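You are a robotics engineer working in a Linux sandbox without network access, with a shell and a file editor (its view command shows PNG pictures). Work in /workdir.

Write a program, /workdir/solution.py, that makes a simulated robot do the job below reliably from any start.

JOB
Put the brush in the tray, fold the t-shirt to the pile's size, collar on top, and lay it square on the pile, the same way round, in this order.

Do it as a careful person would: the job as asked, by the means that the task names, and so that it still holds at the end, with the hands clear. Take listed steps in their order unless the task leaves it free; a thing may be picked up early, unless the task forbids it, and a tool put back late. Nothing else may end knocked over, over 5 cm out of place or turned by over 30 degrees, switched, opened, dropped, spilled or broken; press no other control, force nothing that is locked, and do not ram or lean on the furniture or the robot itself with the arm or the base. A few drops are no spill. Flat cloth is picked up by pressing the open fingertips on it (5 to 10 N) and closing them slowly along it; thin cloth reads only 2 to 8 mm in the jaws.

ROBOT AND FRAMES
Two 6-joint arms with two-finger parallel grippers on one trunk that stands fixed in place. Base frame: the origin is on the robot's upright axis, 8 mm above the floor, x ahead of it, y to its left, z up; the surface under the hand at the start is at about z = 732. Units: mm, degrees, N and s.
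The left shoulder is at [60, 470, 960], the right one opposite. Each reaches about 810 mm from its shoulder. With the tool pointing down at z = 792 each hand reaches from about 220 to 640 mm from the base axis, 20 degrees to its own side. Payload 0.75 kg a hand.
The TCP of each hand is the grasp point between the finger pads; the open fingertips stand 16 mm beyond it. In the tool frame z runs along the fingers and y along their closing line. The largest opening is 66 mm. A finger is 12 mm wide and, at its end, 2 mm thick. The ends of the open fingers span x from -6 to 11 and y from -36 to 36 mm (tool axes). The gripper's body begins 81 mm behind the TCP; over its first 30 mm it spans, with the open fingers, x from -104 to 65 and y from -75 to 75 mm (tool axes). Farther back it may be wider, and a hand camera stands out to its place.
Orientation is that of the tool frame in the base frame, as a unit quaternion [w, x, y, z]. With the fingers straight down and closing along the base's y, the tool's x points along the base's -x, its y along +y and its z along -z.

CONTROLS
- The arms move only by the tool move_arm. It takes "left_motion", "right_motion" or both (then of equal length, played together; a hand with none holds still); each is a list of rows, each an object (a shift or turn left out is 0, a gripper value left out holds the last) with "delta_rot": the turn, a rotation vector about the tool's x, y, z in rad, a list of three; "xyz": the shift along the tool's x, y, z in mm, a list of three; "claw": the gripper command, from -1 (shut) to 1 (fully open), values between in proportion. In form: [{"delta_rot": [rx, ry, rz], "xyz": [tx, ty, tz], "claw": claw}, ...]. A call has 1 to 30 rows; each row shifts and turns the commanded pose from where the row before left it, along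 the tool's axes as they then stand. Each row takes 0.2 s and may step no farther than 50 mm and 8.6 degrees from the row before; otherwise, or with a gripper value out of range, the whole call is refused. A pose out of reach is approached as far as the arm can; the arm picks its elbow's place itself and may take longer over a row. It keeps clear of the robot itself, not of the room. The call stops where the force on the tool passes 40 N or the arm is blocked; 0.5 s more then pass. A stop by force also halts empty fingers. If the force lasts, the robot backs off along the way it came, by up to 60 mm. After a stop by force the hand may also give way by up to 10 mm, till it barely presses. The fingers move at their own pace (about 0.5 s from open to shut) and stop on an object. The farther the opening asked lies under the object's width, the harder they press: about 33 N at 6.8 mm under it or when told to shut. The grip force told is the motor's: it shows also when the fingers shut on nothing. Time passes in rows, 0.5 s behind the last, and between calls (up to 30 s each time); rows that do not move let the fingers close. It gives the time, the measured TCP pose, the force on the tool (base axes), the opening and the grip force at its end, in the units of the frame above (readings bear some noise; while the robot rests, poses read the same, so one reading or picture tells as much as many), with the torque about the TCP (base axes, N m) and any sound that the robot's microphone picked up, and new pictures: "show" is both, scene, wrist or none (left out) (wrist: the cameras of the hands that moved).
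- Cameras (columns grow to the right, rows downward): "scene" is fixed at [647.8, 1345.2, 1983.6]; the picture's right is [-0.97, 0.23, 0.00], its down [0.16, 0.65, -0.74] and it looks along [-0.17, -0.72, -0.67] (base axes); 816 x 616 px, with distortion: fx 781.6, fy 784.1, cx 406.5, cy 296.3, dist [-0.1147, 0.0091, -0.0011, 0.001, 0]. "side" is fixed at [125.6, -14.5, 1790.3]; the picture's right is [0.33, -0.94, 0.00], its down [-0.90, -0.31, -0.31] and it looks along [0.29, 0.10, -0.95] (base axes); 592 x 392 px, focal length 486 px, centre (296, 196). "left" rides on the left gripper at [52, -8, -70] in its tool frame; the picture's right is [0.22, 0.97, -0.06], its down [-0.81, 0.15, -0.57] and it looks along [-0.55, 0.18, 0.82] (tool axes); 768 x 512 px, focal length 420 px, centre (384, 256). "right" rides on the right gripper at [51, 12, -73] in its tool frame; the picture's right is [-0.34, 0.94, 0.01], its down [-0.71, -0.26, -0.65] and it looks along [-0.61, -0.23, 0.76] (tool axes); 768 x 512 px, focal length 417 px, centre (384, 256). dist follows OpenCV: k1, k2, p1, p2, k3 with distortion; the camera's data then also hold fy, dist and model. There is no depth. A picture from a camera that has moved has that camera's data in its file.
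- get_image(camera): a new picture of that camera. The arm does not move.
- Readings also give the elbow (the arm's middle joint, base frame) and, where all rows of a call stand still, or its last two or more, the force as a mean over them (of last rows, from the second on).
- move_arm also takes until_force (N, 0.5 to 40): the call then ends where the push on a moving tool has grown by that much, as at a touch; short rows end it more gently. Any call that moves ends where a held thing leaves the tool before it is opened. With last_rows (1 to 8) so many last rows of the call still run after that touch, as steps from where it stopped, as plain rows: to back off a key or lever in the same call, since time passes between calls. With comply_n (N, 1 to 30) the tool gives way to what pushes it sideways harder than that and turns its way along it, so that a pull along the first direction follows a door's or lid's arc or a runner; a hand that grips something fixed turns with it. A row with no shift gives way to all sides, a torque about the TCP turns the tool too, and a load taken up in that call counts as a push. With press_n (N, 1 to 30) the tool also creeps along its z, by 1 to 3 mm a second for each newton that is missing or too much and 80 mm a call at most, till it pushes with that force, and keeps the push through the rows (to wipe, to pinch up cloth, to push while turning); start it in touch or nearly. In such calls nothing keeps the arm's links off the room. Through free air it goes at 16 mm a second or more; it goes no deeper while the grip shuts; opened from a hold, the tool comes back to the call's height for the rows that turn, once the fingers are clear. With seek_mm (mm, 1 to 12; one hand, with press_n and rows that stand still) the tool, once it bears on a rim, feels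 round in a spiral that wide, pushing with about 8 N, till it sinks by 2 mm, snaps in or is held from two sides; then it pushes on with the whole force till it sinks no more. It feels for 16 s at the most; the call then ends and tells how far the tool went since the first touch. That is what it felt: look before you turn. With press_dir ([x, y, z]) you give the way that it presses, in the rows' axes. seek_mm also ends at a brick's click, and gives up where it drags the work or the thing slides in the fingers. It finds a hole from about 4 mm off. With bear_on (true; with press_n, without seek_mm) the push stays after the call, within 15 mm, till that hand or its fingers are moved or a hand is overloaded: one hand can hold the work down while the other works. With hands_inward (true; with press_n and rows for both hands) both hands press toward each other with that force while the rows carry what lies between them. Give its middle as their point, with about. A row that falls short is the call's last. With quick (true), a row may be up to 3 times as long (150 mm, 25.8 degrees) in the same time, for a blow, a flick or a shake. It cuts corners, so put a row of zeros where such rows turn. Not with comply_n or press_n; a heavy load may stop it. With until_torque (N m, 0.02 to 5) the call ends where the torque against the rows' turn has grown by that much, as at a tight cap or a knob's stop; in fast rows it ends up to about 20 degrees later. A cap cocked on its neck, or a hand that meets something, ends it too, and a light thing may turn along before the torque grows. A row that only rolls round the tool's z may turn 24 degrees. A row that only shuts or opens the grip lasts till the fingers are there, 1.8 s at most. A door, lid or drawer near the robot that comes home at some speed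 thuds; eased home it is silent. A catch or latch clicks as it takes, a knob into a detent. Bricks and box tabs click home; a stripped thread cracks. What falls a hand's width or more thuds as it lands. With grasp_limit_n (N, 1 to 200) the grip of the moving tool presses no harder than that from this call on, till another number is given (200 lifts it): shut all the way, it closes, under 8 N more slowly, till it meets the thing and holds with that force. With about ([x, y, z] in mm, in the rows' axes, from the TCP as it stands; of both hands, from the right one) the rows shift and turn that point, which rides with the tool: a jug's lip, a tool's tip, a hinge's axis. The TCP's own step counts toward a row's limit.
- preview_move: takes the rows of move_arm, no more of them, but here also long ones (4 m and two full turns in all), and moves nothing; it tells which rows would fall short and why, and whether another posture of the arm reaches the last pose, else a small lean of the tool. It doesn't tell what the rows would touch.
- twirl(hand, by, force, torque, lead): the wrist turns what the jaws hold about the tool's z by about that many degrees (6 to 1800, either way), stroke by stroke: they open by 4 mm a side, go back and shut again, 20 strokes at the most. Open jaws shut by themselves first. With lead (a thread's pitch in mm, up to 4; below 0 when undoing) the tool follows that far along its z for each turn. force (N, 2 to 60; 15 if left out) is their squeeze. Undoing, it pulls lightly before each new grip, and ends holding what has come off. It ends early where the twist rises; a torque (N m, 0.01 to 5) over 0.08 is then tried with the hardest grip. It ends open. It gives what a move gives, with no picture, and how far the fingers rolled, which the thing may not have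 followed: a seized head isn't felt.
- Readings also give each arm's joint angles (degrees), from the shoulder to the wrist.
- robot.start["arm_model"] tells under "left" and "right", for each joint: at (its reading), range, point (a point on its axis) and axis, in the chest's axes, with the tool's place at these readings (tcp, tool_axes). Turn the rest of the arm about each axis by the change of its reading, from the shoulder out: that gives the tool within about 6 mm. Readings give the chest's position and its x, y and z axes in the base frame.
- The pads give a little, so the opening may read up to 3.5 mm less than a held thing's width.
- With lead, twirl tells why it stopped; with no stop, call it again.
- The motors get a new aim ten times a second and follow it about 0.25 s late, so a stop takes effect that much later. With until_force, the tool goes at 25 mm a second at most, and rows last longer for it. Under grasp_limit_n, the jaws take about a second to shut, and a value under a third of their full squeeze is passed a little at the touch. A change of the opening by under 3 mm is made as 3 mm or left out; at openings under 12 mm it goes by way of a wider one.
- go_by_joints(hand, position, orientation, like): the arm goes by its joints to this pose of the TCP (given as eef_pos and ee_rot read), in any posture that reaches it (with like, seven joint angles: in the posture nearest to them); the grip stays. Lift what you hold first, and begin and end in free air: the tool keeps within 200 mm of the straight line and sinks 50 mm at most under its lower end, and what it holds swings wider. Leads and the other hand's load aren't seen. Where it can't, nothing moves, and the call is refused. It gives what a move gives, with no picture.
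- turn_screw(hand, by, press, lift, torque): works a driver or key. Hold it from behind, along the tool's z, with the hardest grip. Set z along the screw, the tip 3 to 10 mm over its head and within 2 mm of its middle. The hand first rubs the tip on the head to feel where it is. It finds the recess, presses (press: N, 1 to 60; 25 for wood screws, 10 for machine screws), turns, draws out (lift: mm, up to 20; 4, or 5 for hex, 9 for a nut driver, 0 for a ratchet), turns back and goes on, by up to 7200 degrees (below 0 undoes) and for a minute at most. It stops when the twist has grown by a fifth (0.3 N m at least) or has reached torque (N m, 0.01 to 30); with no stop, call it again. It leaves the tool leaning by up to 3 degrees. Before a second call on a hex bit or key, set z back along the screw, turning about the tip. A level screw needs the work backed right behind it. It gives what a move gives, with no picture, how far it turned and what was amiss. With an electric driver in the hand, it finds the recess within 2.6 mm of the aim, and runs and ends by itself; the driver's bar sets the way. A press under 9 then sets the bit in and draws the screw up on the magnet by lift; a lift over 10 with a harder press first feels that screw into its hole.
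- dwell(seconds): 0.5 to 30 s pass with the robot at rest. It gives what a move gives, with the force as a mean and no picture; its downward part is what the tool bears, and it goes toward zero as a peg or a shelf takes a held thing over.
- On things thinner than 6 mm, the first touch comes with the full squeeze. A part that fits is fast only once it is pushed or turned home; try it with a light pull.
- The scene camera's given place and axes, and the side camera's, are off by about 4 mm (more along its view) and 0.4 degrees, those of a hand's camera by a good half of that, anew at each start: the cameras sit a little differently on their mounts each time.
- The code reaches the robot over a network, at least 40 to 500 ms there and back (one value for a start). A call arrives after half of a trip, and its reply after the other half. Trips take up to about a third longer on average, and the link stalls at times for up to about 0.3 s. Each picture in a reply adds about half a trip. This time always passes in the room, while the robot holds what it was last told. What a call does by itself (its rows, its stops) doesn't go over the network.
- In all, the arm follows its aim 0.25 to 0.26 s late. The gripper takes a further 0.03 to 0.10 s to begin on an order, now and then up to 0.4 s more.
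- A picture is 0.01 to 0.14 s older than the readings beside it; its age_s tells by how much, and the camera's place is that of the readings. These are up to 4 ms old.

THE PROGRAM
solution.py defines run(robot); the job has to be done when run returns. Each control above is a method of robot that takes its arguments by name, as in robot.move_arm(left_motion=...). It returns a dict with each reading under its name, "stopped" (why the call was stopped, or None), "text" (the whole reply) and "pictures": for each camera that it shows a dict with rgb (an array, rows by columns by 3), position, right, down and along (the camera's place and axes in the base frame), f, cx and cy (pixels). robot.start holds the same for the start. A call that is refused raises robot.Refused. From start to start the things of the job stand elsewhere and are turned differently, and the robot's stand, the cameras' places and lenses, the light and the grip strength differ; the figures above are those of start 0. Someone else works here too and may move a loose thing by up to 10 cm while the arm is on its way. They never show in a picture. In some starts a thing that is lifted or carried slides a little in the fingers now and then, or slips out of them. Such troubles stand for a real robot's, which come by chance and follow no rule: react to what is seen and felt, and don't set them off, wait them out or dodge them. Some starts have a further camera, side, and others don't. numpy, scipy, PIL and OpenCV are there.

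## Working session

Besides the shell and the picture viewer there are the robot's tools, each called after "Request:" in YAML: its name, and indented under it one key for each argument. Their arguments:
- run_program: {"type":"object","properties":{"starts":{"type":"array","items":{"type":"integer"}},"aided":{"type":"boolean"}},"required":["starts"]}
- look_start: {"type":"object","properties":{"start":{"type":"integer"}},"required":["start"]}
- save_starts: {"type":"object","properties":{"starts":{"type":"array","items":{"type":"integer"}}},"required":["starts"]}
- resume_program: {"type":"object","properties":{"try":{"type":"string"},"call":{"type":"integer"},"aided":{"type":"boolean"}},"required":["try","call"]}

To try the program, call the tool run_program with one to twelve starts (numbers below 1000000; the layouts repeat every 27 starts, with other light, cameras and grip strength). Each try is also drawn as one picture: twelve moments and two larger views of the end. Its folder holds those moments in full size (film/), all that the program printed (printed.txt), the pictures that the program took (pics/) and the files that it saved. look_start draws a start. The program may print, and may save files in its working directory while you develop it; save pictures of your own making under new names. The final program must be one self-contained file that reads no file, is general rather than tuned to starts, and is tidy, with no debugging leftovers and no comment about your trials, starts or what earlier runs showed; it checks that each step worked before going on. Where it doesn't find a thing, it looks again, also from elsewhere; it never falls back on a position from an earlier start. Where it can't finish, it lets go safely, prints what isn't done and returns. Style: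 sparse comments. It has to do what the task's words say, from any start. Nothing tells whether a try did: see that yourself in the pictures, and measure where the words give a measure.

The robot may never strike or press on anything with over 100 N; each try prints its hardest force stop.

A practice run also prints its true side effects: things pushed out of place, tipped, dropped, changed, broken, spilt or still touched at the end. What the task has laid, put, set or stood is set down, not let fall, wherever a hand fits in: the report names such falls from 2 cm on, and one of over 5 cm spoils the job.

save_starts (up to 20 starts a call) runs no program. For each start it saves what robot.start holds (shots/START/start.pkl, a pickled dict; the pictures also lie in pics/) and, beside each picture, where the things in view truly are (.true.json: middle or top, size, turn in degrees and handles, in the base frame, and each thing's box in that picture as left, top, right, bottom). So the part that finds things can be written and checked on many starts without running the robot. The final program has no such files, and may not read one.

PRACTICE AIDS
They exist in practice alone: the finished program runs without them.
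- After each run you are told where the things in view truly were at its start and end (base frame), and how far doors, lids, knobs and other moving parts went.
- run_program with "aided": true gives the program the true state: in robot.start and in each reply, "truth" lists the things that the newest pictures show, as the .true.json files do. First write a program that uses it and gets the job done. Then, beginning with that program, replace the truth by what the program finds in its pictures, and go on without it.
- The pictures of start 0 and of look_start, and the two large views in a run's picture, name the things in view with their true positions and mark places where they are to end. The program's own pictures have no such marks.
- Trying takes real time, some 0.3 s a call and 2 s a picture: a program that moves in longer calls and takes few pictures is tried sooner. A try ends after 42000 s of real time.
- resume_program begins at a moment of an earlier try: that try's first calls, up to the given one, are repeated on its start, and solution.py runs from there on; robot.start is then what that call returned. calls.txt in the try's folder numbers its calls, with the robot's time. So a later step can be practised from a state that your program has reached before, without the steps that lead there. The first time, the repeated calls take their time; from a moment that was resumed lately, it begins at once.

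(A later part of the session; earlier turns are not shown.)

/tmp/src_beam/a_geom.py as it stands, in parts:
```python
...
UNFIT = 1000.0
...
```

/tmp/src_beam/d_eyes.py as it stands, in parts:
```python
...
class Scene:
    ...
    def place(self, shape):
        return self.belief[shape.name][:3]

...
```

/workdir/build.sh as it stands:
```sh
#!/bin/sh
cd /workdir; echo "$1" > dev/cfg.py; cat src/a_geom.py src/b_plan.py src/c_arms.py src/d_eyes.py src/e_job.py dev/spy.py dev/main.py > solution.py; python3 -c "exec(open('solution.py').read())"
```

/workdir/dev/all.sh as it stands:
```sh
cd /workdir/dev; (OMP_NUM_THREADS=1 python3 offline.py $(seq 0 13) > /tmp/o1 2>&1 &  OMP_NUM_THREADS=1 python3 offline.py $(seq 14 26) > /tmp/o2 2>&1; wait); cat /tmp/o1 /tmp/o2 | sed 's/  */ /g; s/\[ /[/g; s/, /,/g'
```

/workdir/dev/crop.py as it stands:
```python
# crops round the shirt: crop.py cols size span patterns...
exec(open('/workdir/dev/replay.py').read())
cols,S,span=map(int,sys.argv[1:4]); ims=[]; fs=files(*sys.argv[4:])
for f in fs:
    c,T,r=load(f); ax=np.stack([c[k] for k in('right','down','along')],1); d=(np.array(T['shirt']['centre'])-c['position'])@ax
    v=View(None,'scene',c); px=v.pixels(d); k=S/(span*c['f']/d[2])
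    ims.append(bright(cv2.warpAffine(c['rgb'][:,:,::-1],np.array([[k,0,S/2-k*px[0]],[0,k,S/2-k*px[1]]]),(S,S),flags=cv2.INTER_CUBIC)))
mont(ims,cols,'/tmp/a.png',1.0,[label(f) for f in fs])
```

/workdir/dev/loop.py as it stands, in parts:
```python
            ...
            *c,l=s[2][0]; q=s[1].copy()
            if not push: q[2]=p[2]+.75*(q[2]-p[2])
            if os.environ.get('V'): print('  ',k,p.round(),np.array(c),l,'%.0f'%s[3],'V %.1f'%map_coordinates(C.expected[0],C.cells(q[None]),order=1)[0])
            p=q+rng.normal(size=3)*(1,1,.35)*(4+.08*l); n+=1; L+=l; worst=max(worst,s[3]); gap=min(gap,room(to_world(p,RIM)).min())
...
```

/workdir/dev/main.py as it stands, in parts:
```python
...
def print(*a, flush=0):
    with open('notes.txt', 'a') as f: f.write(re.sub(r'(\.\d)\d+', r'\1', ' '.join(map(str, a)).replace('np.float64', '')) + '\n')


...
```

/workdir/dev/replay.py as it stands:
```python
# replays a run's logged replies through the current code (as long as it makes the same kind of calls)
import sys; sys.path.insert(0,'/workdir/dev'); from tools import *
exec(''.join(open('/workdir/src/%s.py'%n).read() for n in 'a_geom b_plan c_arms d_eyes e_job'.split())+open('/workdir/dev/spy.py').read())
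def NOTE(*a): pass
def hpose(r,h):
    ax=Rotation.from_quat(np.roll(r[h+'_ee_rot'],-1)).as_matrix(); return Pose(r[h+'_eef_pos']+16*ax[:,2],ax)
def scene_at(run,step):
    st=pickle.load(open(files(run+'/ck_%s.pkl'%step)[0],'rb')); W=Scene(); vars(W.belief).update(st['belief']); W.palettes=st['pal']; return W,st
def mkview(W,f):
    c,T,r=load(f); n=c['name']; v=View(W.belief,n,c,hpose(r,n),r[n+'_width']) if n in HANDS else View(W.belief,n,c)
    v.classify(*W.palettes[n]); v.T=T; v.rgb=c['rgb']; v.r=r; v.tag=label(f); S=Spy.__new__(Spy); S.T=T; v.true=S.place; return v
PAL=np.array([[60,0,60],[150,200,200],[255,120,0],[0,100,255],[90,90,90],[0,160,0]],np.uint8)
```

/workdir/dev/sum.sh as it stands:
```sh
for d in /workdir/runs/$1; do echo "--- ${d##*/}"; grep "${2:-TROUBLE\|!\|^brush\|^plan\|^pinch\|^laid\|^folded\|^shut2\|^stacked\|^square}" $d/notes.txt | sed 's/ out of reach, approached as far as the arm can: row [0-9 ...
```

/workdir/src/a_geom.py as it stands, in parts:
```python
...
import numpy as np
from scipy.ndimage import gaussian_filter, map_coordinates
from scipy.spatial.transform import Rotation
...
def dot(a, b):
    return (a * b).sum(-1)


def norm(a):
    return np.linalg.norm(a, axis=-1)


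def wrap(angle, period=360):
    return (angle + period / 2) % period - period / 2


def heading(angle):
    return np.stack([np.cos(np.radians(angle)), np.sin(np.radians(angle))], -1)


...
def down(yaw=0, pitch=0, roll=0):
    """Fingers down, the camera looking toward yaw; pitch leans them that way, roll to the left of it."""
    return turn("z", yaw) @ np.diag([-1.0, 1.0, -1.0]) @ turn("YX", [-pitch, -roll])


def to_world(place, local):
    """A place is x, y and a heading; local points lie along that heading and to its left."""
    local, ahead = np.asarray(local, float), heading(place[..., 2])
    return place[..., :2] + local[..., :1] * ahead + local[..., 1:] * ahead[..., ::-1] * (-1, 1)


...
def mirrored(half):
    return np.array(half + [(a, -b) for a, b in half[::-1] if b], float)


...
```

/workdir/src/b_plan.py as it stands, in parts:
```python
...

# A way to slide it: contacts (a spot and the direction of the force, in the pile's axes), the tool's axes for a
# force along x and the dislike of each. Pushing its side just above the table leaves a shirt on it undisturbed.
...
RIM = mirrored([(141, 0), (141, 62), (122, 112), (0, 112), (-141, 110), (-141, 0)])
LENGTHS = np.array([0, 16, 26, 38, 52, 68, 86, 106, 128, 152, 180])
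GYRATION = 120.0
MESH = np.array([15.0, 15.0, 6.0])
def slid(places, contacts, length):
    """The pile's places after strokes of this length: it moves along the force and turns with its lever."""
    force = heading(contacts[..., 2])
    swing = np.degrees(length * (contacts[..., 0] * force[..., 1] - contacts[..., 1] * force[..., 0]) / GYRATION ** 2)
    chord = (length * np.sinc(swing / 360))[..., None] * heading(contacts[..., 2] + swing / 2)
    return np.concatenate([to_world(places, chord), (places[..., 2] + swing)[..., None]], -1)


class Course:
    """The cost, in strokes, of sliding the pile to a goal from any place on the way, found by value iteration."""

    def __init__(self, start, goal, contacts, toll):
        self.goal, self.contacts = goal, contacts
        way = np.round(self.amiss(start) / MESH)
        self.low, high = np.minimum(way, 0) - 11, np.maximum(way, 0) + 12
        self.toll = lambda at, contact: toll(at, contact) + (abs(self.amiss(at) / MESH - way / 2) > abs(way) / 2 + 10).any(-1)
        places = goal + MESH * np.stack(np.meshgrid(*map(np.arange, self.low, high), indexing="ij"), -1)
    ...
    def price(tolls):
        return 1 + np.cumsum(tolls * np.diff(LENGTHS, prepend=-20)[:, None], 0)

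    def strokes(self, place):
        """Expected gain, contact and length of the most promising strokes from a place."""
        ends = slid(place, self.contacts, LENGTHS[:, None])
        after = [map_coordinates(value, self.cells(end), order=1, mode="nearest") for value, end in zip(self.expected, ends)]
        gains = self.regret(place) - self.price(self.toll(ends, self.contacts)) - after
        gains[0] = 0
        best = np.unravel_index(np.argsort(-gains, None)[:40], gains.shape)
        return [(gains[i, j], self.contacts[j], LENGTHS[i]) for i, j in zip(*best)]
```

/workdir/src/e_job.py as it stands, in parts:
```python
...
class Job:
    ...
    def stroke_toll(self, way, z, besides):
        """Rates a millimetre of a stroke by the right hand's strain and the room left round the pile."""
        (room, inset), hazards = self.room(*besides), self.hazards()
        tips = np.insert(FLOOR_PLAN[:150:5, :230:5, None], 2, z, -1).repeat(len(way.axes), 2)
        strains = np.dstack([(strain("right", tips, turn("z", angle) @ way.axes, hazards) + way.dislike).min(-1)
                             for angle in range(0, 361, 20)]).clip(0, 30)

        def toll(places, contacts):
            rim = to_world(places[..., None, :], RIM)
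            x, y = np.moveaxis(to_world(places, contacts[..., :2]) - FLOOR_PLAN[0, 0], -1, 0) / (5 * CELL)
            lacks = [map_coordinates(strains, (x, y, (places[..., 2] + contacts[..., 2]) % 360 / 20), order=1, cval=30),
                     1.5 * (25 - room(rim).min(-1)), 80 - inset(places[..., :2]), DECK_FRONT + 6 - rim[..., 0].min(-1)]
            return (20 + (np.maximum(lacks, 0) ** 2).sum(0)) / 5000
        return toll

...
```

```bash
cd /workdir && export OMP_NUM_THREADS=1; V=1 python3 dev/loop.py p 0 1 2 > /tmp/o1 & V=1 python3 dev/loop.py p 5 7 9 19 > /tmp/o2; wait; cat /tmp/o1 /tmp/o2 | python3 -c "
import sys,itertools
L=[l.rstrip() for l in sys.stdin]
for k,g in itertools.groupby(L,lambda l:l[:5]):
    g=list(g)
    if len(g)>=8 and any(' 10' in x[-14:-6] for x in g) or len(g)==12 or k[0]!=' ': print('\n'.join(g))
"
```

```text
   3 [ 419. -250.   93.] [152 -81 180] 106 4 V 7.1
   3 [ 364. -349.   58.] [108 117 -90] 38 0 V 6.3
   3 [ 398. -379.   45.] [-108 -117   90] 26 8 V 5.1
   3 [ 388. -352.   36.] [108 117 -90] 68 0 V 2.5
   3 [ 393. -413.    4.] [-108  117  -90] 16 0 V 7.2
   3 [ 394. -425.   11.] [  0 117 -90] 16 0 V 7.4
   3 [ 388. -430.   13.] [  0 117 -90] 16 0 V 8.6
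   3 [ 395. -446.   10.] [152  81 180] 16 11 V 12.6
   3 [ 378. -452.   16.] [-108  117  -90] 16 3 V 15.0
   3 [ 382. -468.   18.] [-108  117  -90] 16 5 V 17.6
   3 [ 378. -483.   28.] [-81 117 -90] 16 2 V 20.8
   3 [ 394. -492.   33.] [-54 117 -90] 16 1 V 21.2
0 t4 n5.1/12 L262 far 21/89 turn 6/31 lean 11 gap 31/20
   2 [ 414. -174.   91.] [ -81 -117   90] 68 17 V 12.2
   2 [ 345. -159.   70.] [-146   54    0] 16 2 V 12.3
   2 [ 358. -149.   68.] [108 117 -90] 68 7 V 10.8
   2 [ 414. -196.   40.] [-108 -117   90] 68 4 V 9.6
   2 [ 394. -138.    1.] [ 54 117 -90] 106 8 V 7.2
   2 [ 382. -228.  -23.] [-27 117 -90] 68 3 V 5.7
   2 [ 355. -269.  -15.] [-54 117 -90] 86 0 V 4.6
   2 [ 335. -333.    2.] [-27 117 -90] 68 0 V 3.0
   4 [ 421. -171.   85.] [ -54 -117   90] 68 6 V 12.6
   4 [ 352. -168.   73.] [-146   81    0] 16 4 V 12.4
   4 [ 347. -156.   71.] [-146   54    0] 16 2 V 12.8
   4 [ 351. -149.   68.] [108 117 -90] 68 7 V 10.9
   4 [ 413. -181.   37.] [-108 -117   90] 52 1 V 10.0
   4 [ 390. -123.   11.] [ 54 117 -90] 152 9 V 6.7
   4 [ 371. -260.  -29.] [-108  117  -90] 52 2 V 4.9
   4 [ 350. -296.   -5.] [-27 117 -90] 106 0 V 1.8
1 t4 n7.0/8 L476 far 15/29 turn 3/10 lean 18 gap 27/20
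   2 [ 417. -229.   86.] [152 -81 180] 86 7 V 5.6
   2 [ 400. -310.   63.] [-108 -117   90] 26 3 V 5.1
   2 [ 378. -288.   52.] [108 117 -90] 128 0 V 3.5
   2 [ 415. -397.   -4.] [-108  117  -90] 26 0 V 3.4
   2 [ 412. -432.    4.] [-108  117  -90] 16 0 V 6.4
   2 [ 417. -448.    5.] [152  81 180] 16 21 V 7.3
   2 [ 391. -448.    8.] [-108  117  -90] 16 2 V 8.0
   2 [ 387. -453.   19.] [-27 117 -90] 16 0 V 7.7
   2 [ 399. -465.   24.] [152  81 180] 16 2 V 10.8
   2 [ 383. -474.   32.] [  0 117 -90] 16 0 V 13.4
   2 [ 392. -498.   35.] [ 108 -117   90] 16 32 V 15.6
   2 [ 384. -495.   47.] [-81 117 -90] 16 6 V 20.7
   6 [ 417. -243.   89.] [152 -81 180] 86 5 V 5.8
   6 [ 387. -329.   63.] [108 117 -90] 52 0 V 5.1
   6 [ 425. -360.   44.] [ -54 -117   90] 26 5 V 4.1
   6 [ 414. -339.   37.] [108 117 -90] 68 0 V 2.7
   6 [ 419. -412.   10.] [108 117 -90] 16 0 V 2.9
   6 [ 416. -418.    5.] [-108  117  -90] 16 0 V 3.8
   6 [ 411. -427.    9.] [-108  117  -90] 16 0 V 3.9
   6 [ 415. -439.   13.] [152  81 180] 16 8 V 5.0
   6 [ 394. -440.   17.] [-27 117 -90] 16 0 V 7.3
   6 [ 396. -459.   17.] [152  81 180] 16 5 V 11.0
   6 [ 379. -474.   22.] [-108  117  -90] 16 3 V 14.8
   6 [ 392. -496.   27.] [-146  -27    0] 26 1022 V 13.4
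2 t3 n5.4/12 L273 far 31/101 turn 12/47 lean 1022 gap 32/15
   0 [ 421. -216.  -87.] [-146  -54    0] 128 1 V 6.6
   0 [ 477. -326.  -63.] [-146  -81    0] 16 0 V 6.8
   0 [ 469. -343.  -60.] [-146  -27    0] 16 0 V 6.5
   0 [ 477. -352.  -59.] [152 -81 180] 16 18 V 7.0
   0 [ 478. -340.  -65.] [-146  -81    0] 16 0 V 6.9
   0 [ 477. -357.  -60.] [152 -81 180] 16 14 V 7.0
   0 [ 468. -343.  -63.] [-146  -27    0] 16 0 V 6.7
   0 [ 487. -356.  -58.] [152 -81 180] 16 15 V 7.0
   0 [ 488. -331.  -60.] [-146  -81    0] 16 0 V 7.3
   0 [ 486. -342.  -53.] [-54 117 -90] 128 1010 V 4.6
   0 [ 400. -459.  -18.] [-81 117 -90] 38 0 V 2.8
   0 [ 401. -486.   -5.] [ 27 117 -90] 26 0 V 1.6
   3 [ 429. -202.  -85.] [-146  -54    0] 128 2 V 6.9
   3 [ 469. -313.  -55.] [-146  -81    0] 16 0 V 6.8
   3 [ 479. -332.  -51.] [-81 117 -90] 106 1008 V 4.5
   3 [ 411. -417.  -25.] [-81 117 -90] 68 0 V 3.3
   3 [ 371. -478.   -6.] [108 117 -90] 16 0 V 6.2
   3 [ 367. -494.  -13.] [ -54 -117   90] 26 5 V 5.3
   3 [ 379. -460.  -16.] [   0 -117   90] 16 2 V 5.2
   3 [ 391. -456.  -18.] [-108  117  -90] 16 0 V 4.2
   3 [ 386. -477.  -10.] [-27 117 -90] 26 0 V 4.5
5 t4 n6.0/12 L358 far 20/27 turn 1/3 lean 1010 gap 35/21
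7 t4 n4.9/8 L378 far 17/40 turn 1/4 lean 26 gap 35/25
9 t4 n5.2/7 L454 far 17/27 turn 2/5 lean 4 gap 15/5
   5 [ 409. -225.  -84.] [-146  -81    0] 68 2 V 15.8
   5 [ 457. -293.  -54.] [152  54 180] 68 17 V 15.4
   5 [ 417. -235.  -39.] [152   0 180] 16 2 V 15.7
   5 [ 409. -215.  -35.] [152   0 180] 16 1 V 15.8
   5 [ 393. -203.  -37.] [-146   54    0] 16 1 V 15.8
   5 [ 405. -215.  -38.] [-146   54    0] 16 0 V 15.9
   5 [ 418. -224.  -41.] [152  27 180] 16 3 V 15.9
   5 [ 414. -212.  -39.] [152  27 180] 16 3 V 16.0
   5 [ 400. -202.  -39.] [-146    0    0] 16 1 V 15.9
   5 [ 415. -208.  -43.] [152  27 180] 16 2 V 16.1
   5 [ 402. -201.  -38.] [-146   54    0] 16 0 V 15.9
   5 [ 411. -216.  -45.] [-146  -27    0] 16 1 V 16.4
19 t4 n5.6/12 L323 far 54/318 turn 7/46 lean 17 gap 22/15
```

```bash
cd /workdir && python3 - <<'E'
p='src/b_plan.py'; s=open(p).read()
s=s.replace("LENGTHS = np.array([0, 16,","LENGTHS = np.array([-20, 16,").replace("        gains[0] = 0\n","")
s=s.replace('''        return 1 + np.cumsum(tolls * np.diff(LENGTHS, prepend=-20)[:, None], 0)''','''        """The first length only stands for the run-up."""
        return np.where(LENGTHS > 0, 1, UNFIT)[:, None] + np.cumsum(tolls * np.gradient(LENGTHS)[:, None], 0)''')
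open(p,'w').write(s)
p='src/e_job.py'; s=open(p).read()
s=s.replace(".clip(0, 30)",".clip(0, 70)").replace("cval=30","cval=70")
open(p,'w').write(s)
E
cat > dev/loops.sh <<'E'
cd /workdir; export OMP_NUM_THREADS=1; V=1 python3 dev/loop.py $1 0 1 2 4 6 18 20 023_start1 023_start16 > /tmp/o1 2>&1 & V=1 python3 dev/loop.py $1 5 7 9 19 24 022_start24 022_start5 023_start9 023_start2 > /tmp/o2 2>&1; wait; cat /tmp/o1 /tmp/o2 | python3 -c "
import sys,itertools
L=[l.rstrip() for l in sys.stdin]; n=0
for k,g in itertools.groupby(L,lambda l:l[:5]):
    g=list(g); n+=len(g)==12
    if len(g)==12 and n<4 or k[0]!=' ': print('\n'.join(g))
"
E
sh dev/loops.sh p
```

```text
   7 [ 445. -231.   87.] [152 -54 180] 128 7 V 8.8
   7 [ 404. -365.   53.] [-108 -117   90] 38 8 V 5.6
   7 [ 381. -341.   29.] [ 54 117 -90] 38 0 V 4.5
   7 [ 392. -374.   16.] [-54 117 -90] 16 0 V 5.3
   7 [ 387. -384.   20.] [   0 -117   90] 16 8 V 7.7
   7 [ 389. -369.   23.] [ 54 117 -90] 16 0 V 7.9
   7 [ 382. -387.   19.] [  27 -117   90] 16 8 V 8.6
   7 [ 385. -378.   22.] [ 27 117 -90] 16 0 V 6.9
   7 [ 386. -392.   21.] [   0 -117   90] 16 11 V 9.2
   7 [ 384. -381.   22.] [ 27 117 -90] 16 0 V 7.8
   7 [ 390. -404.   21.] [  27 -117   90] 16 13 V 8.5
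   7 [ 385. -394.   24.] [   0 -117   90] 16 8 V 10.8
0 t3 n6.2/12 L280 far 18/54 turn 4/22 lean 16 gap 34/25
   1 [ 424. -168.   92.] [-146   81    0] 26 0 V 18.9
   1 [ 427. -143.   84.] [-146   81    0] 16 0 V 19.2
   1 [ 434. -128.   74.] [ -81 -117   90] 68 11 V 16.4
   1 [379. -87.  51.] [108 117 -90] 38 5 V 17.0
   1 [399. -95.  35.] [-108 -117   90] 26 1 V 15.8
   1 [376. -61.  24.] [  0 117 -90] 16 5 V 15.7
   1 [391. -82.  26.] [ -81 -117   90] 16 0 V 16.1
   1 [390. -65.  26.] [-27 117 -90] 16 4 V 19.6
   1 [401. -73.  27.] [ 27 117 -90] 52 5 V 20.5
   1 [ 423. -121.   20.] [-108 -117   90] 16 0 V 19.2
   1 [ 420. -109.    9.] [  0 117 -90] 38 7 V 18.3
   1 [ 426. -149.   11.] [ 54 117 -90] 38 7 V 17.1
   2 [ 421. -152.   88.] [-146   81    0] 26 0 V 18.7
   2 [ 426. -127.   80.] [ -81 -117   90] 52 7 V 17.5
   2 [ 372. -114.   65.] [-108 -117   90] 16 2 V 16.4
   2 [ 359. -113.   61.] [-146   54    0] 16 4 V 17.0
   2 [355. -98.  60.] [108 117 -90] 68 4 V 14.4
   2 [ 415. -148.   30.] [ -81 -117   90] 38 1 V 15.5
   2 [ 399. -110.   15.] [  0 117 -90] 16 5 V 14.8
   2 [ 413. -111.   11.] [ 27 117 -90] 86 8 V 15.7
   2 [ 412. -198.    3.] [-108 -117   90] 26 0 V 13.0
   2 [ 411. -158.   -6.] [ 27 117 -90] 38 7 V 12.3
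   2 [ 414. -198.  -11.] [ 81 117 -90] 68 9 V 8.3
   2 [ 384. -260.  -32.] [-81 117 -90] 106 2 V 3.2
1 t4 n9.1/12 L493 far 51/229 turn 3/5 lean 18 gap 31/15
2 t3 n4.8/8 L277 far 17/27 turn 5/11 lean 8 gap 30/7
4 t4 n6.6/7 L409 far 14/26 turn 3/7 lean 8 gap 28/15
6 t3 n4.1/7 L243 far 17/27 turn 3/5 lean 8 gap 25/5
18 t3 n6.2/12 L372 far 23/65 turn 4/12 lean 8 gap 33/21
20 t3 n5.5/8 L334 far 16/37 turn 1/3 lean 7 gap 23/0
023_start1 t3 n6.2/7 L411 far 11/20 turn 3/6 lean 17 gap 26/15
023_start16 t3 n4.6/6 L271 far 10/23 turn 1/3 lean 16 gap 61/40
5 t4 n6.1/9 L395 far 13/31 turn 1/3 lean 27 gap 29/14
7 t4 n5.8/10 L457 far 17/31 turn 2/4 lean 18 gap 33/20
9 t5 n5.2/8 L457 far 20/40 turn 3/8 lean 13 gap 28/15
19 t4 n6.8/10 L376 far 18/39 turn 4/8 lean 9 gap 14/5
24 t5 n5.0/7 L507 far 10/19 turn 3/5 lean 8 gap 25/5
022_start24 t5 n4.6/6 L457 far 13/19 turn 2/5 lean 5 gap 47/35
022_start5 t4 n3.9/5 L351 far 17/22 turn 1/4 lean 5 gap 59/45
023_start9 t5 n5.0/7 L483 far 20/33 turn 3/7 lean 7 gap 34/17
023_start2 t3 n4.2/5 L237 far 15/31 turn 2/6 lean 7 gap 47/28
```

```bash
cd /workdir && python3 - <<'E'
p='src/b_plan.py'; s=open(p).read()
i=s.index('class Course')
s=s[:i]+'''def blurred(table, sigma):
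    """A smoothed copy of a table, on a mesh three times as fine."""
    for n in table.shape:
        weights = np.exp(-((np.arange(n)[:, None] - np.arange(3 * n) / 3) / sigma) ** 2 / 2)
        table = np.tensordot(table, weights / weights.sum(0), (0, 0))
    return table


class Course:
    """The cost, in strokes, of sliding the pile to a goal from any place on the way, found by value iteration."""

    def __init__(self, start, goal, contacts, toll):
        self.goal, self.contacts = goal, contacts
        way = np.round(self.amiss(start) / MESH)
        self.low, self.shape = np.minimum(way, 0) - 11, abs(way).astype(int) + 23
        self.toll = lambda at, contact: toll(at, contact) + (abs(self.amiss(at) / MESH - way / 2) > abs(way) / 2 + 10).any(-1)
        places = goal + MESH * (self.low + np.indices(self.shape).reshape(3, -1).T)
        strokes = []
        for contact in contacts:
            ends = slid(places, contact, LENGTHS[:, None])
            strokes.append((self.cells(ends, 3), self.price(self.toll(places, contact)[self.cells(ends, 1)])))
        value = staying = self.regret(places)
        for _ in range(12):
            # The longer a stroke, the farther it may go astray.
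            self.expected = np.float32([blurred(value.reshape(self.shape), 0.5 + abs(length) / 240).ravel() for length in LENGTHS])
            value = np.min([staying] + [self.cost(*stroke).min(0) for stroke in strokes], 0)

    def amiss(self, places):
        return np.concatenate([places[..., :2] - self.goal[:2], wrap(places[..., 2:] - self.goal[2])], -1)

    def cells(self, places, fineness):
        cells = np.round(fineness * (self.amiss(places) / MESH - self.low)).astype(int)
        return np.int32(np.ravel_multi_index(np.moveaxis(cells, -1, 0), fineness * self.shape, "clip"))

    def regret(self, places):
        off = norm(self.amiss(places) / (16, 16, 7))
        return np.minimum(off ** 3, 16 * off)

    @staticmethod
    def price(tolls):
        """The first length only stands for the run-up."""
        return np.float32(np.where(LENGTHS > 0, 1, UNFIT)[:, None] + np.cumsum(tolls * np.gradient(LENGTHS)[:, None], 0))

    def cost(self, cells, price):
        return price + np.take_along_axis(self.expected, cells, 1)

    def strokes(self, place):
        """Expected gain, contact and length of the most promising strokes from a place."""
        ends = slid(place, self.contacts, LENGTHS[:, None])
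        gains = self.regret(place) - self.cost(self.cells(ends, 3), self.price(self.toll(ends, self.contacts)))
        best = np.unravel_index(np.argsort(-gains, None)[:60], gains.shape)
        return [(gains[i, j], self.contacts[j], LENGTHS[i]) for i, j in zip(*best)]
'''
open(p,'w').write(s)
p='src/a_geom.py'; s=open(p).read()
s=s.replace("import gaussian_filter, map_coordinates","import map_coordinates")
open(p,'w').write(s)
s=open('dev/loop.py').read()
s=s.replace("map_coordinates(C.expected[0],C.cells(q[None]),order=1)[0]","C.expected[0][C.cells(q,3)]")
open('dev/loop.py','w').write(s)
E
sh dev/loops.sh p
```

```text
0 t6 n4.0/5 L268 far 16/24 turn 2/4 lean 9 gap 38/20
1 t7 n8.4/10 L517 far 12/24 turn 3/7 lean 11 gap 20/10
2 t6 n4.5/9 L251 far 13/21 turn 3/7 lean 8 gap 29/10
4 t7 n5.2/7 L404 far 18/31 turn 5/11 lean 8 gap 22/10
6 t6 n4.0/5 L266 far 13/29 turn 1/3 lean 8 gap 33/15
18 t6 n4.2/6 L319 far 20/27 turn 3/12 lean 6 gap 29/5
20 t6 n5.1/7 L333 far 15/24 turn 3/6 lean 9 gap 24/10
023_start1 t6 n5.5/7 L432 far 13/22 turn 2/8 lean 10 gap 28/20
023_start16 t6 n4.2/6 L279 far 8/16 turn 3/11 lean 22 gap 49/30
5 t7 n5.5/9 L427 far 13/31 turn 3/8 lean 29 gap 31/20
7 t7 n4.2/5 L405 far 16/28 turn 3/5 lean 8 gap 33/14
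9 t9 n5.6/7 L464 far 14/26 turn 4/10 lean 14 gap 19/5
19 t7 n5.5/9 L376 far 16/33 turn 6/10 lean 17 gap 17/0
24 t9 n5.4/8 L525 far 10/18 turn 2/4 lean 18 gap 31/15
022_start24 t9 n4.1/5 L457 far 10/26 turn 3/6 lean 5 gap 49/42
022_start5 t7 n3.4/4 L324 far 16/24 turn 2/5 lean 6 gap 54/32
023_start9 t9 n5.6/7 L502 far 14/22 turn 2/7 lean 6 gap 32/20
023_start2 t6 n3.6/5 L259 far 10/22 turn 2/7 lean 6 gap 50/37
```

```bash
cd /workdir && sh dev/loops.sh d; /usr/bin/time -v python3 dev/loop.py d 9 2>&1 | grep -i "maximum res"; free -m
```

```text
0 t12 n4.8/6 L317 far 12/21 turn 3/5 lean 2 gap 31/14
1 t14 n6.5/9 L514 far 9/20 turn 3/7 lean 1 gap 30/20
2 t13 n4.1/5 L278 far 8/12 turn 3/5 lean 5 gap 42/10
4 t15 n5.8/7 L463 far 11/17 turn 3/8 lean 1 gap 31/26
6 t12 n4.5/5 L291 far 8/18 turn 5/9 lean 1 gap 38/25
18 t14 n4.6/6 L335 far 10/14 turn 3/5 lean 4 gap 44/21
20 t13 n5.6/7 L362 far 8/13 turn 3/6 lean 5 gap 28/10
023_start1 t13 n4.4/6 L308 far 8/11 turn 4/6 lean 2 gap 40/20
023_start16 t13 n2.9/4 L268 far 9/17 turn 3/7 lean 0 gap 60/51
5 t15 n4.1/6 L382 far 11/22 turn 3/8 lean 0 gap 43/28
7 t15 n3.9/6 L388 far 11/17 turn 2/3 lean 0 gap 40/21
9 t20 n4.5/5 L487 far 8/19 turn 4/9 lean 0 gap 34/15
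19 t16 n5.1/6 L469 far 10/18 turn 4/6 lean 1 gap 34/25
24 t21 n4.5/6 L471 far 10/16 turn 5/10 lean 1 gap 41/17
022_start24 t21 n3.2/4 L431 far 14/17 turn 3/7 lean 0 gap 58/45
022_start5 t15 n3.6/5 L343 far 9/19 turn 1/3 lean 0 gap 46/30
023_start9 t20 n4.2/6 L489 far 9/15 turn 1/4 lean 1 gap 34/17
023_start2 t11 n3.4/4 L268 far 7/18 turn 3/11 lean 0 gap 55/35
               total        used        free      shared  buff/cache   available
Mem:            3983         356        3591          13         261        3627
Swap:              0           0           0
```

```bash
cd /workdir && python3 - <<'E'
p='src/b_plan.py'; s=open(p).read()
i=s.index('# A way to slide it'); j=s.index('def blurred')
s=s[:i]+'''# A contact is a spot and the direction of the force, in the pile's axes, and the radius of gyration that goes with
# it. Stances are tool axes for a force along x, each with its dislike. Dragging presses on the pile's top;
# pushing meets its side just above the table, which leaves a shirt on it undisturbed.
Way = namedtuple("Way", "contacts axes dislike run_up")
TOP = [(x, y, angle, 136) for x in (-95, 0, 95) for y in (-62, 0, 62)
       for angle in range(0, 360, 30) if heading(angle) @ (x, y) > -10]
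SIDES = ([(x, -117 * side, 90 * side, 120) for x in range(-108, 109, 27) for side in (1, -1)]
         + [(x, y, angle, 120) for x, angle in ((-146, 0), (152, 180)) for y in range(-81, 82, 27)])
UPRIGHT = [(down(yaw, pitch), abs(pitch) / 15) for yaw in range(0, 360, 45) for pitch in (-15, 0, 15)]
LEANING = [(down(90 - 90 * flip, flip * lean, roll), ((lean - 34) / 11) ** 2 + (roll / 20) ** 2)
           for flip in (1, -1) for lean in (10, 18, 26, 34) for roll in range(-28, 29, 14)]
DRAGGING = Way(np.array(TOP), *map(np.array, zip(*UPRIGHT)), 0)
PUSHING = Way(np.array(SIDES), *map(np.array, zip(*LEANING)), 30)
RIM = mirrored([(141, 0), (141, 62), (122, 112), (0, 112), (-141, 110), (-141, 0)])
LENGTHS = np.array([-20, 16, 26, 38, 52, 68, 86, 106, 128, 152, 180])
MESH = np.array([15.0, 15.0, 6.0])


def slid(places, contacts, length):
    """The pile's places after strokes of this length: it moves along the force and turns with its lever."""
    x, y, angle, gyration = contacts.T
    swing = np.degrees(length * dot(heading(angle), np.stack([-y, x], -1)) / gyration ** 2)
    chord = (length * np.sinc(swing / 360))[..., None] * heading(angle + swing / 2)
    return np.concatenate([to_world(places, chord), (places[..., 2] + swing)[..., None]], -1)


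'''+s[j:]
s=s.replace("return np.float32(np.where(LENGTHS > 0, 1, UNFIT)[:, None] + np.cumsum(tolls * np.gradient(LENGTHS)[:, None], 0))","return np.float32(np.where(LENGTHS > 0, 1, UNFIT)[:, None] + np.cumsum(tolls * np.gradient(LENGTHS)[:, None], 0))")
s=s.replace("np.minimum(way, 0) - 11, abs(way).astype(int) + 23","np.minimum(way, 0) - 9, abs(way).astype(int) + 19").replace("abs(way) / 2 + 10)","abs(way) / 2 + 8.5)")
open(p,'w').write(s)
s=open('dev/loop.py').read()
s=s.replace("q[2]=p[2]+.75*","q[2]=p[2]+.9*")
open('dev/loop.py','w').write(s)
E
sh dev/loops.sh p; sh dev/loops.sh d; ./build.sh "dict()"
```

```text
0 t3 n4.0/5 L268 far 16/24 turn 2/4 lean 9 gap 38/20
   0 [ 432. -168.   93.] [-146   81    0  120] 38 0 V 21.6
   0 [ 429. -107.   81.] [-108 -117   90  120] 68 7 V 20.0
   0 [374. -88.  54.] [108 117 -90 120] 26 3 V 18.8
   0 [391. -93.  42.] [-108 -117   90  120] 26 1 V 17.9
   0 [375. -70.  29.] [ 54 117 -90 120] 106 6 V 13.1
   0 [ 437. -162.    1.] [ 27 117 -90 120] 26 7 V 20.2
   0 [ 434. -196.   -4.] [-108 -117   90  120] 26 0 V 18.8
   0 [ 441. -172.  -22.] [152  54 180 120] 68 23 V 11.3
   0 [ 371. -149.  -13.] [-54 117 -90 120] 86 6 V 9.3
   0 [ 352. -227.    5.] [ 54 117 -90 120] 52 1 V 7.1
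   0 [ 363. -277.   -3.] [  0 117 -90 120] 68 0 V 4.8
   0 [ 347. -350.   -3.] [-54 117 -90 120] 52 0 V 1.4
1 t4 n8.8/12 L512 far 15/31 turn 3/7 lean 23 gap 26/10
2 t4 n3.9/6 L251 far 19/34 turn 1/4 lean 7 gap 30/5
4 t4 n5.9/7 L395 far 14/26 turn 3/9 lean 9 gap 30/20
6 t4 n4.9/11 L296 far 14/27 turn 2/4 lean 8 gap 26/5
18 t5 n4.9/6 L333 far 14/38 turn 3/9 lean 6 gap 29/20
20 t4 n5.1/6 L339 far 19/29 turn 2/9 lean 14 gap 31/17
023_start1 t4 n6.0/7 L384 far 12/20 turn 2/6 lean 25 gap 24/15
023_start16 t4 n3.6/4 L262 far 14/19 turn 2/5 lean 13 gap 50/20
5 t4 n5.5/9 L427 far 13/31 turn 3/8 lean 29 gap 31/20
7 t5 n4.2/5 L405 far 16/28 turn 3/5 lean 8 gap 33/14
9 t6 n5.6/7 L464 far 14/26 turn 4/10 lean 14 gap 19/5
19 t5 n5.5/9 L376 far 16/33 turn 6/10 lean 17 gap 17/0
24 t6 n5.4/8 L501 far 10/16 turn 2/6 lean 6 gap 30/21
022_start24 t6 n4.1/5 L457 far 10/26 turn 3/6 lean 5 gap 49/42
022_start5 t4 n3.4/4 L324 far 16/24 turn 2/5 lean 6 gap 54/32
023_start9 t6 n5.6/7 L502 far 14/22 turn 2/7 lean 6 gap 32/20
023_start2 t4 n3.6/5 L259 far 10/22 turn 2/7 lean 6 gap 50/37
0 t6 n4.2/5 L331 far 9/17 turn 3/7 lean 1 gap 34/10
1 t7 n5.6/8 L444 far 13/22 turn 2/5 lean 4 gap 31/17
2 t6 n3.9/5 L307 far 9/16 turn 3/8 lean 1 gap 50/36
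4 t7 n5.2/7 L489 far 7/16 turn 3/8 lean 2 gap 38/21
6 t6 n4.0/5 L322 far 12/17 turn 2/5 lean 1 gap 49/36
18 t7 n3.5/4 L303 far 8/13 turn 3/6 lean 2 gap 45/30
20 t6 n5.1/7 L403 far 7/10 turn 3/6 lean 3 gap 30/20
023_start1 t6 n3.9/5 L321 far 6/16 turn 2/8 lean 3 gap 48/25
023_start16 t6 n3.1/5 L274 far 8/16 turn 3/6 lean 1 gap 55/35
5 t8 n3.9/5 L391 far 9/14 turn 3/6 lean 1 gap 41/24
7 t8 n4.2/5 L424 far 11/18 turn 3/4 lean 11 gap 30/10
9 t11 n4.4/5 L487 far 7/20 turn 3/5 lean 0 gap 46/30
19 t9 n5.4/7 L484 far 9/13 turn 2/9 lean 1 gap 35/15
24 t11 n4.2/5 L482 far 8/15 turn 2/5 lean 0 gap 48/37
022_start24 t10 n3.2/4 L431 far 8/17 turn 3/9 lean 0 gap 56/39
022_start5 t7 n3.0/3 L331 far 11/18 turn 1/4 lean 0 gap 57/36
023_start9 t11 n4.4/5 L491 far 7/15 turn 2/7 lean 1 gap 40/20
023_start2 t6 n3.4/4 L291 far 6/11 turn 3/7 lean 0 gap 46/30
```

Request:
run_program:
  starts: [33,34,46,49]
  aided: true

```text
start 33: the program ran to its end; ended at 77 s after 92 calls; force stops 0; side effects: none; picture: runs/037_start33/film.png
truly, at the start (base frame, mm): brush middle [674.0, -221.0, 759.0], turned -179.0 degrees; tray top [250.0, 367.0, 744.0], turned -85.0 degrees; blue work t-shirt middle [412.0, 50.0, 744.0], its own corners (two of the hem, then the upper outer ends) [[287.0, -176.0, 741.0], [251.0, 251.0, 742.0], [350.0, 365.0, 742.0], [405.0, -271.0, 742.0]], the middle of its top edge [264.0, 37.0, 748.0], 59% lying open; tray middle [250.0, 367.0, 752.0], turned -85.0 degrees; folded blue work t-shirt middle [441.0, -424.0, 771.0], turned -93.0 degrees; folded blue work t-shirt middle [453.0, -438.0, 750.0], turned -96.0 degrees
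truly, at the end (base frame, mm): brush middle [397.0, 48.0, 765.0], turned 168.0 degrees; tray top [250.0, 367.0, 744.0], turned -85.0 degrees; blue work t-shirt middle [412.0, 50.0, 743.0], its own corners (two of the hem, then the upper outer ends) [[287.0, -176.0, 741.0], [251.0, 251.0, 741.0], [350.0, 365.0, 741.0], [405.0, -271.0, 741.0]], the middle of its top edge [264.0, 37.0, 748.0], 59% lying open; folded blue work t-shirt middle [441.0, -424.0, 771.0], turned -93.0 degrees; folded blue work t-shirt middle [453.0, -438.0, 750.0], turned -96.0 degrees; tray middle [250.0, 367.0, 752.0], turned -85.0 degrees; glasses case middle [674.0, -466.0, 758.0], turned -80.0 degrees

start 34: the program ran to its end; ended at 364 s after 243 calls; force stops 0; side effects: none; picture: runs/037_start34/film.png
truly, at the start (base frame, mm): brush middle [705.0, -316.0, 751.0], turned 10.0 degrees; tray top [330.0, 232.0, 736.0], turned -94.0 degrees; blue work t-shirt middle [438.0, -108.0, 736.0], its own corners (two of the hem, then the upper outer ends) [[279.0, -310.0, 734.0], [312.0, 117.0, 734.0], [429.0, 213.0, 735.0], [379.0, -423.0, 735.0]], the middle of its top edge [290.0, -96.0, 740.0], 59% lying open; tray middle [330.0, 232.0, 744.0], turned -94.0 degrees; folded blue work t-shirt middle [386.0, -569.0, 764.0], turned -99.0 degrees; folded blue work t-shirt middle [396.0, -585.0, 742.0], turned -101.0 degrees
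truly, at the end (base frame, mm): brush middle [332.0, 231.0, 755.0], turned -5.0 degrees; tray top [330.0, 232.0, 736.0], turned -94.0 degrees; blue work t-shirt middle [373.0, -578.0, 787.0], its own corners (two of the hem, then the upper outer ends) [[463.0, -603.0, 776.0], [498.0, -641.0, 776.0], [397.0, -535.0, 784.0], [365.0, -631.0, 776.0]], the middle of its top edge [525.0, -589.0, 775.0], 28% lying open; folded blue work t-shirt middle [387.0, -581.0, 764.0], turned -96.0 degrees; folded blue work t-shirt middle [388.0, -582.0, 742.0], turned -101.0 degrees; tray middle [330.0, 232.0, 744.0], turned -94.0 degrees

start 46: the program ran to its end; ended at 141 s after 129 calls; force stops 0; side effects: none; picture: runs/037_start46/film.png
truly, at the start (base frame, mm): brush middle [651.0, -328.0, 751.0], turned 153.0 degrees; tray top [293.0, 303.0, 736.0], turned -95.0 degrees; blue work t-shirt middle [398.0, -38.0, 736.0], its own corners (two of the hem, then the upper outer ends) [[237.0, -239.0, 733.0], [273.0, 188.0, 734.0], [391.0, 283.0, 735.0], [336.0, -353.0, 735.0]], the middle of its top edge [250.0, -25.0, 740.0], 59% lying open; folded blue work t-shirt middle [325.0, -529.0, 764.0], turned -89.0 degrees; glasses case middle [568.0, -626.0, 751.0], turned -93.0 degrees; folded blue work t-shirt middle [341.0, -533.0, 742.0], turned -91.0 degrees; glasses case middle [648.0, -641.0, 757.0], turned -98.0 degrees; ear plug carton middle [767.0, -442.0, 758.0], turned -101.0 degrees; glasses case middle [711.0, -637.0, 751.0], turned -93.0 degrees; ear plug carton middle [787.0, -528.0, 761.0], turned -92.0 degrees; ear plug carton middle [784.0, -613.0, 758.0], turned -95.0 degrees; tray middle [293.0, 303.0, 743.0], turned -95.0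 degrees; ear plug carton middle [771.0, -697.0, 766.0], turned 170.0 degrees
truly, at the end (base frame, mm): brush middle [380.0, 9.0, 758.0], turned 168.0 degrees; tray top [293.0, 303.0, 736.0], turned -95.0 degrees; blue work t-shirt middle [398.0, -38.0, 736.0], its own corners (two of the hem, then the upper outer ends) [[237.0, -239.0, 733.0], [273.0, 188.0, 735.0], [391.0, 283.0, 735.0], [336.0, -353.0, 735.0]], the middle of its top edge [250.0, -25.0, 740.0], 59% lying open; ear plug carton middle [767.0, -442.0, 758.0], turned -101.0 degrees; tray middle [293.0, 303.0, 743.0], turned -95.0 degrees; glasses case middle [568.0, -626.0, 751.0], turned -93.0 degrees; ear plug carton middle [787.0, -528.0, 761.0], turned -92.0 degrees; folded blue work t-shirt middle [325.0, -529.0, 764.0], turned -89.0 degrees; glasses case middle [648.0, -641.0, 757.0], turned -98.0 degrees; folded blue work t-shirt middle [341.0, -533.0, 742.0], turned -91.0 degrees; spray bottle middle [781.0, -88.0, 867.0], turned 115.0 degrees; glasses case middle [711.0, -637.0, 751.0], turned -93.0 degrees; ear plug carton middle [784.0, -613.0, 758.0], turned -95.0 degrees

start 49: the program ran to its end; ended at 321 s after 214 calls; force stops 0; side effects: none; picture: runs/037_start49/film.png
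truly, at the start (base frame, mm): brush middle [643.0, -445.0, 756.0], turned 168.0 degrees; tray top [373.0, 319.0, 742.0], turned -96.0 degrees; blue work t-shirt middle [469.0, -24.0, 742.0], its own corners (two of the hem, then the upper outer ends) [[303.0, -221.0, 739.0], [351.0, 205.0, 740.0], [471.0, 297.0, 740.0], [399.0, -337.0, 740.0]], the middle of its top edge [322.0, -7.0, 746.0], 59% lying open; tray middle [373.0, 319.0, 750.0], turned -96.0 degrees; folded blue work t-shirt middle [392.0, -477.0, 769.0], turned -97.0 degrees; folded blue work t-shirt middle [403.0, -489.0, 748.0], turned -100.0 degrees
truly, at the end (base frame, mm): brush middle [378.0, 325.0, 760.0], turned -6.0 degrees; tray top [373.0, 319.0, 742.0], turned -96.0 degrees; blue work t-shirt middle [405.0, -464.0, 790.0], its own corners (two of the hem, then the upper outer ends) [[545.0, -455.0, 780.0], [508.0, -473.0, 781.0], [442.0, -413.0, 781.0], [427.0, -528.0, 789.0]], the middle of its top edge [555.0, -475.0, 778.0], 28% lying open; folded blue work t-shirt middle [406.0, -467.0, 769.0], turned -98.0 degrees; folded blue work t-shirt middle [418.0, -467.0, 748.0], turned -97.0 degrees; tray middle [373.0, 319.0, 750.0], turned -96.0 degrees; glasses case middle [615.0, -632.0, 756.0], turned -83.0 degrees
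```

```bash
cd /workdir; sh dev/sum.sh '037*'; cd dev; python3 crop.py 4 300 480 '037*/snap*laid_scene*' '037*/snap*laid_side*'  '037*/snap*stacked_s*'
```

```text
--- 037_start33
brush #37 right 15 3.8 zt+1 s[-2 1 0][307 654] p[-3 4 1][285 222] b[0 2 1] t[-1 0 0]
brush #44 left None 0.0 zt+1 s[-2 1 0][307 654] p[-3 4 1][285 222] b[-2 1 0] t[-1 0 0]
brush #50 left None 0.0 zt+1 s[-2 1 0][307 654] p[-3 4 1][285 222] b[-1 1 0] t[-1 0 0]
brush #56 left None 0.0 zt+1 s[-2 1 0][307 654] p[-3 4 1][285 222] b[-1 1 0] t[-1 0 0]
brush #62 left None 0.0 zt+1 s[-2 1 0][307 654] p[-3 4 1][285 222] b[-1 1 0] t[-1 0 0]
brush #68 left None 0.0 zt+1 s[-2 1 0][306 654] p[-3 4 1][285 222] b[-1 1 0] t[-1 0 0]
brush #74 left None 0.0 zt+1 s[-2 1 0][306 654] p[-3 4 1][285 222] b[-1 1 0] t[-1 0 0]
brush #80 left None 0.0 zt+2 s[-2 1 0][306 654] p[-3 4 1][285 222] b[-1 0 0] t[-1 0 0]
brush #86 left None 0.0 zt+2 s[-2 1 0][306 654] p[-3 4 1][285 222] b[-1 0 0] t[-1 1 0]
brush #92 left None 0.0 zt+2 s[-2 1 0][306 654] p[-3 4 1][285 222] b[-1 1 0] t[-1 0 0]
TROUBLE stow_brush the brush does not end up in the tray
strokes 0 TROUBLE stow_brush the brush does not en
--- 037_start34
brush #37 right -5 4.6 zt+5 s[-2 2 0][306 653] p[-2 2 1][290 223] b[-2 2 0] t[-1 0 0]
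brush #57 left -5 0.1 zt+5 s[-2 2 0][306 653] p[-2 2 1][290 223] b[-2 0 0] t[-1 -1 0]
plan #63 -1 {'right': -112,'left': 112} [600 98 -15] [420 -240 0] 32.8
pinch #77 l e[4 -8 -5] w7.9 g10 r e[10 1 -4] w7.4 g6
laid #87 l e[2 -2 3] w7.2 g7 r e[1 1 2] w4.6 g33
folded #95 zt+1 s[-2 6 -2][299 258] p[-4 2 1][289 223] pile [386 -569 -9] low [12 -14] -2 | shirt [611 101 -102] corners [[-141,-108],[129,-123],[140,123],[-128,108]] neck [146 -12] top 47
plan2 #152 19.9
shut2 #161 l e[5 -4 10] w6.7 g22 r e[7 -2 5] w5.3 g33
laid #172 l e[-1 0 1] w6.7 g20 r e[2 4 3] w5.0 g33
stacked #177 zt+1 p[-2 2 1][290 224] pile [408 -239 -88] low [18 -12] 0 | shirt [406 -236 -91] corners [[-121,137],[-133,-126],[124,-124],[121,105]] neck [139 -10] top 94
strokes 10 pile [387 -581 -6] low [1 -1] -5 | shirt [379 -576 -5] corners [[121,121],[-139,120],[-139,-114],[124,-111]] neck [138 6] top 92 == return_pile #243 t=364/1850
--- 037_start46
brush #35 right None 0.5 zt+2 s[0 -2 0][307 657] p[1 -1 1][290 221] b[-1 1 1] t[-1 -2 0]
brush #65 right 20 2.0 zt+2 s[1 -2 0][307 657] p[1 -1 1][290 221] b[0 -1 2] t[0 -2 0]
brush #71 left None 0.0 zt+2 s[1 -2 0][307 657] p[1 -1 1][290 221] b[-1 -9 1] t[-1 -2 0]
brush #81 left None 0.0 zt+2 s[1 -2 0][307 657] p[1 -1 1][290 221] b[-1 -8 1] t[-1 -1 1]
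brush #91 left None 0.0 zt+2 s[1 -1 0][307 657] p[1 -1 1][290 221] b[-1 -8 0] t[0 -1 0]
brush #97 left None 0.0 zt+2 s[1 -1 0][307 657] p[1 -1 1][290 221] b[-1 -4 2] t[-1 -1 0]
brush #103 left None 0.0 zt+2 s[1 -1 0][307 657] p[1 -1 1][290 221] b[-1 -9 1] t[-1 -1 0]
brush #113 left None 0.0 zt+2 s[1 -1 0][307 657] p[1 -1 1][290 221] b[-1 -8 0] t[-1 -1 1]
brush #123 left None 0.0 zt+2 s[1 -1 0][307 657] p[1 -1 1][290 221] b[-1 -8 1] t[-1 -1 0]
brush #129 left None 0.0 zt+2 s[1 -1 0][307 657] p[1 -1 1][290 221] b[-2 -8 1] t[-1 -1 0]
TROUBLE stow_brush the brush does not end up in the tray
strokes 0 TROUBLE stow_brush the brush does not en
--- 037_start49
brush #39 right 0 0.2 zt+3 s[-1 3 0][306 652] p[-2 6 1][292 222] b[1 3 0] t[1 2 0]
brush #60 left 0 0.0 zt+3 s[-1 3 0][306 652] p[-2 6 1][292 222] b[0 2 -1] t[1 2 0]
plan #66 1 {'left': 95,'right': -112} [600 98 -15] [420 -240 0] 45.6
pinch #80 l e[14 -7 2] w8.0 g8 r e[6 3 -6] w7.8 g19
laid #90 l e[-1 -8 3] w6.8 g6 r e[2 -1 1] w6.7 g17
folded #98 zt+1 s[-1 -2 -2][295 233] p[-2 5 1][292 222] pile [392 -477 -7] low [12 -11] -3 | shirt [596 90 76] corners [[131,111],[-127,110],[-132,-110],[128,-111]] neck [141 -12] top 58
plan2 #134 24.2
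shut2 #143 l e[2 -4 3] w7.8 g16 r e[6 -2 6] w7.4 g13
laid #153 l e[5 -1 4] w7.0 g15 r e[2 1 1] w7.0 g13
stacked #158 zt+1 p[-1 1 0][292 222] pile [426 -246 85] low [12 -11] -3 | shirt [422 -240 86] corners [[143,-111],[136,122],[-128,117],[-127,-111]] neck [148 10] top 95
strokes 7 pile [406 -467 -8] low [12 2] 1 | shirt [412 -462 -8] corners [[136,121],[-130,121],[-127,-110],[144,-110]] neck [149 13] top 95 == return_pile #214 t=321/1719
```

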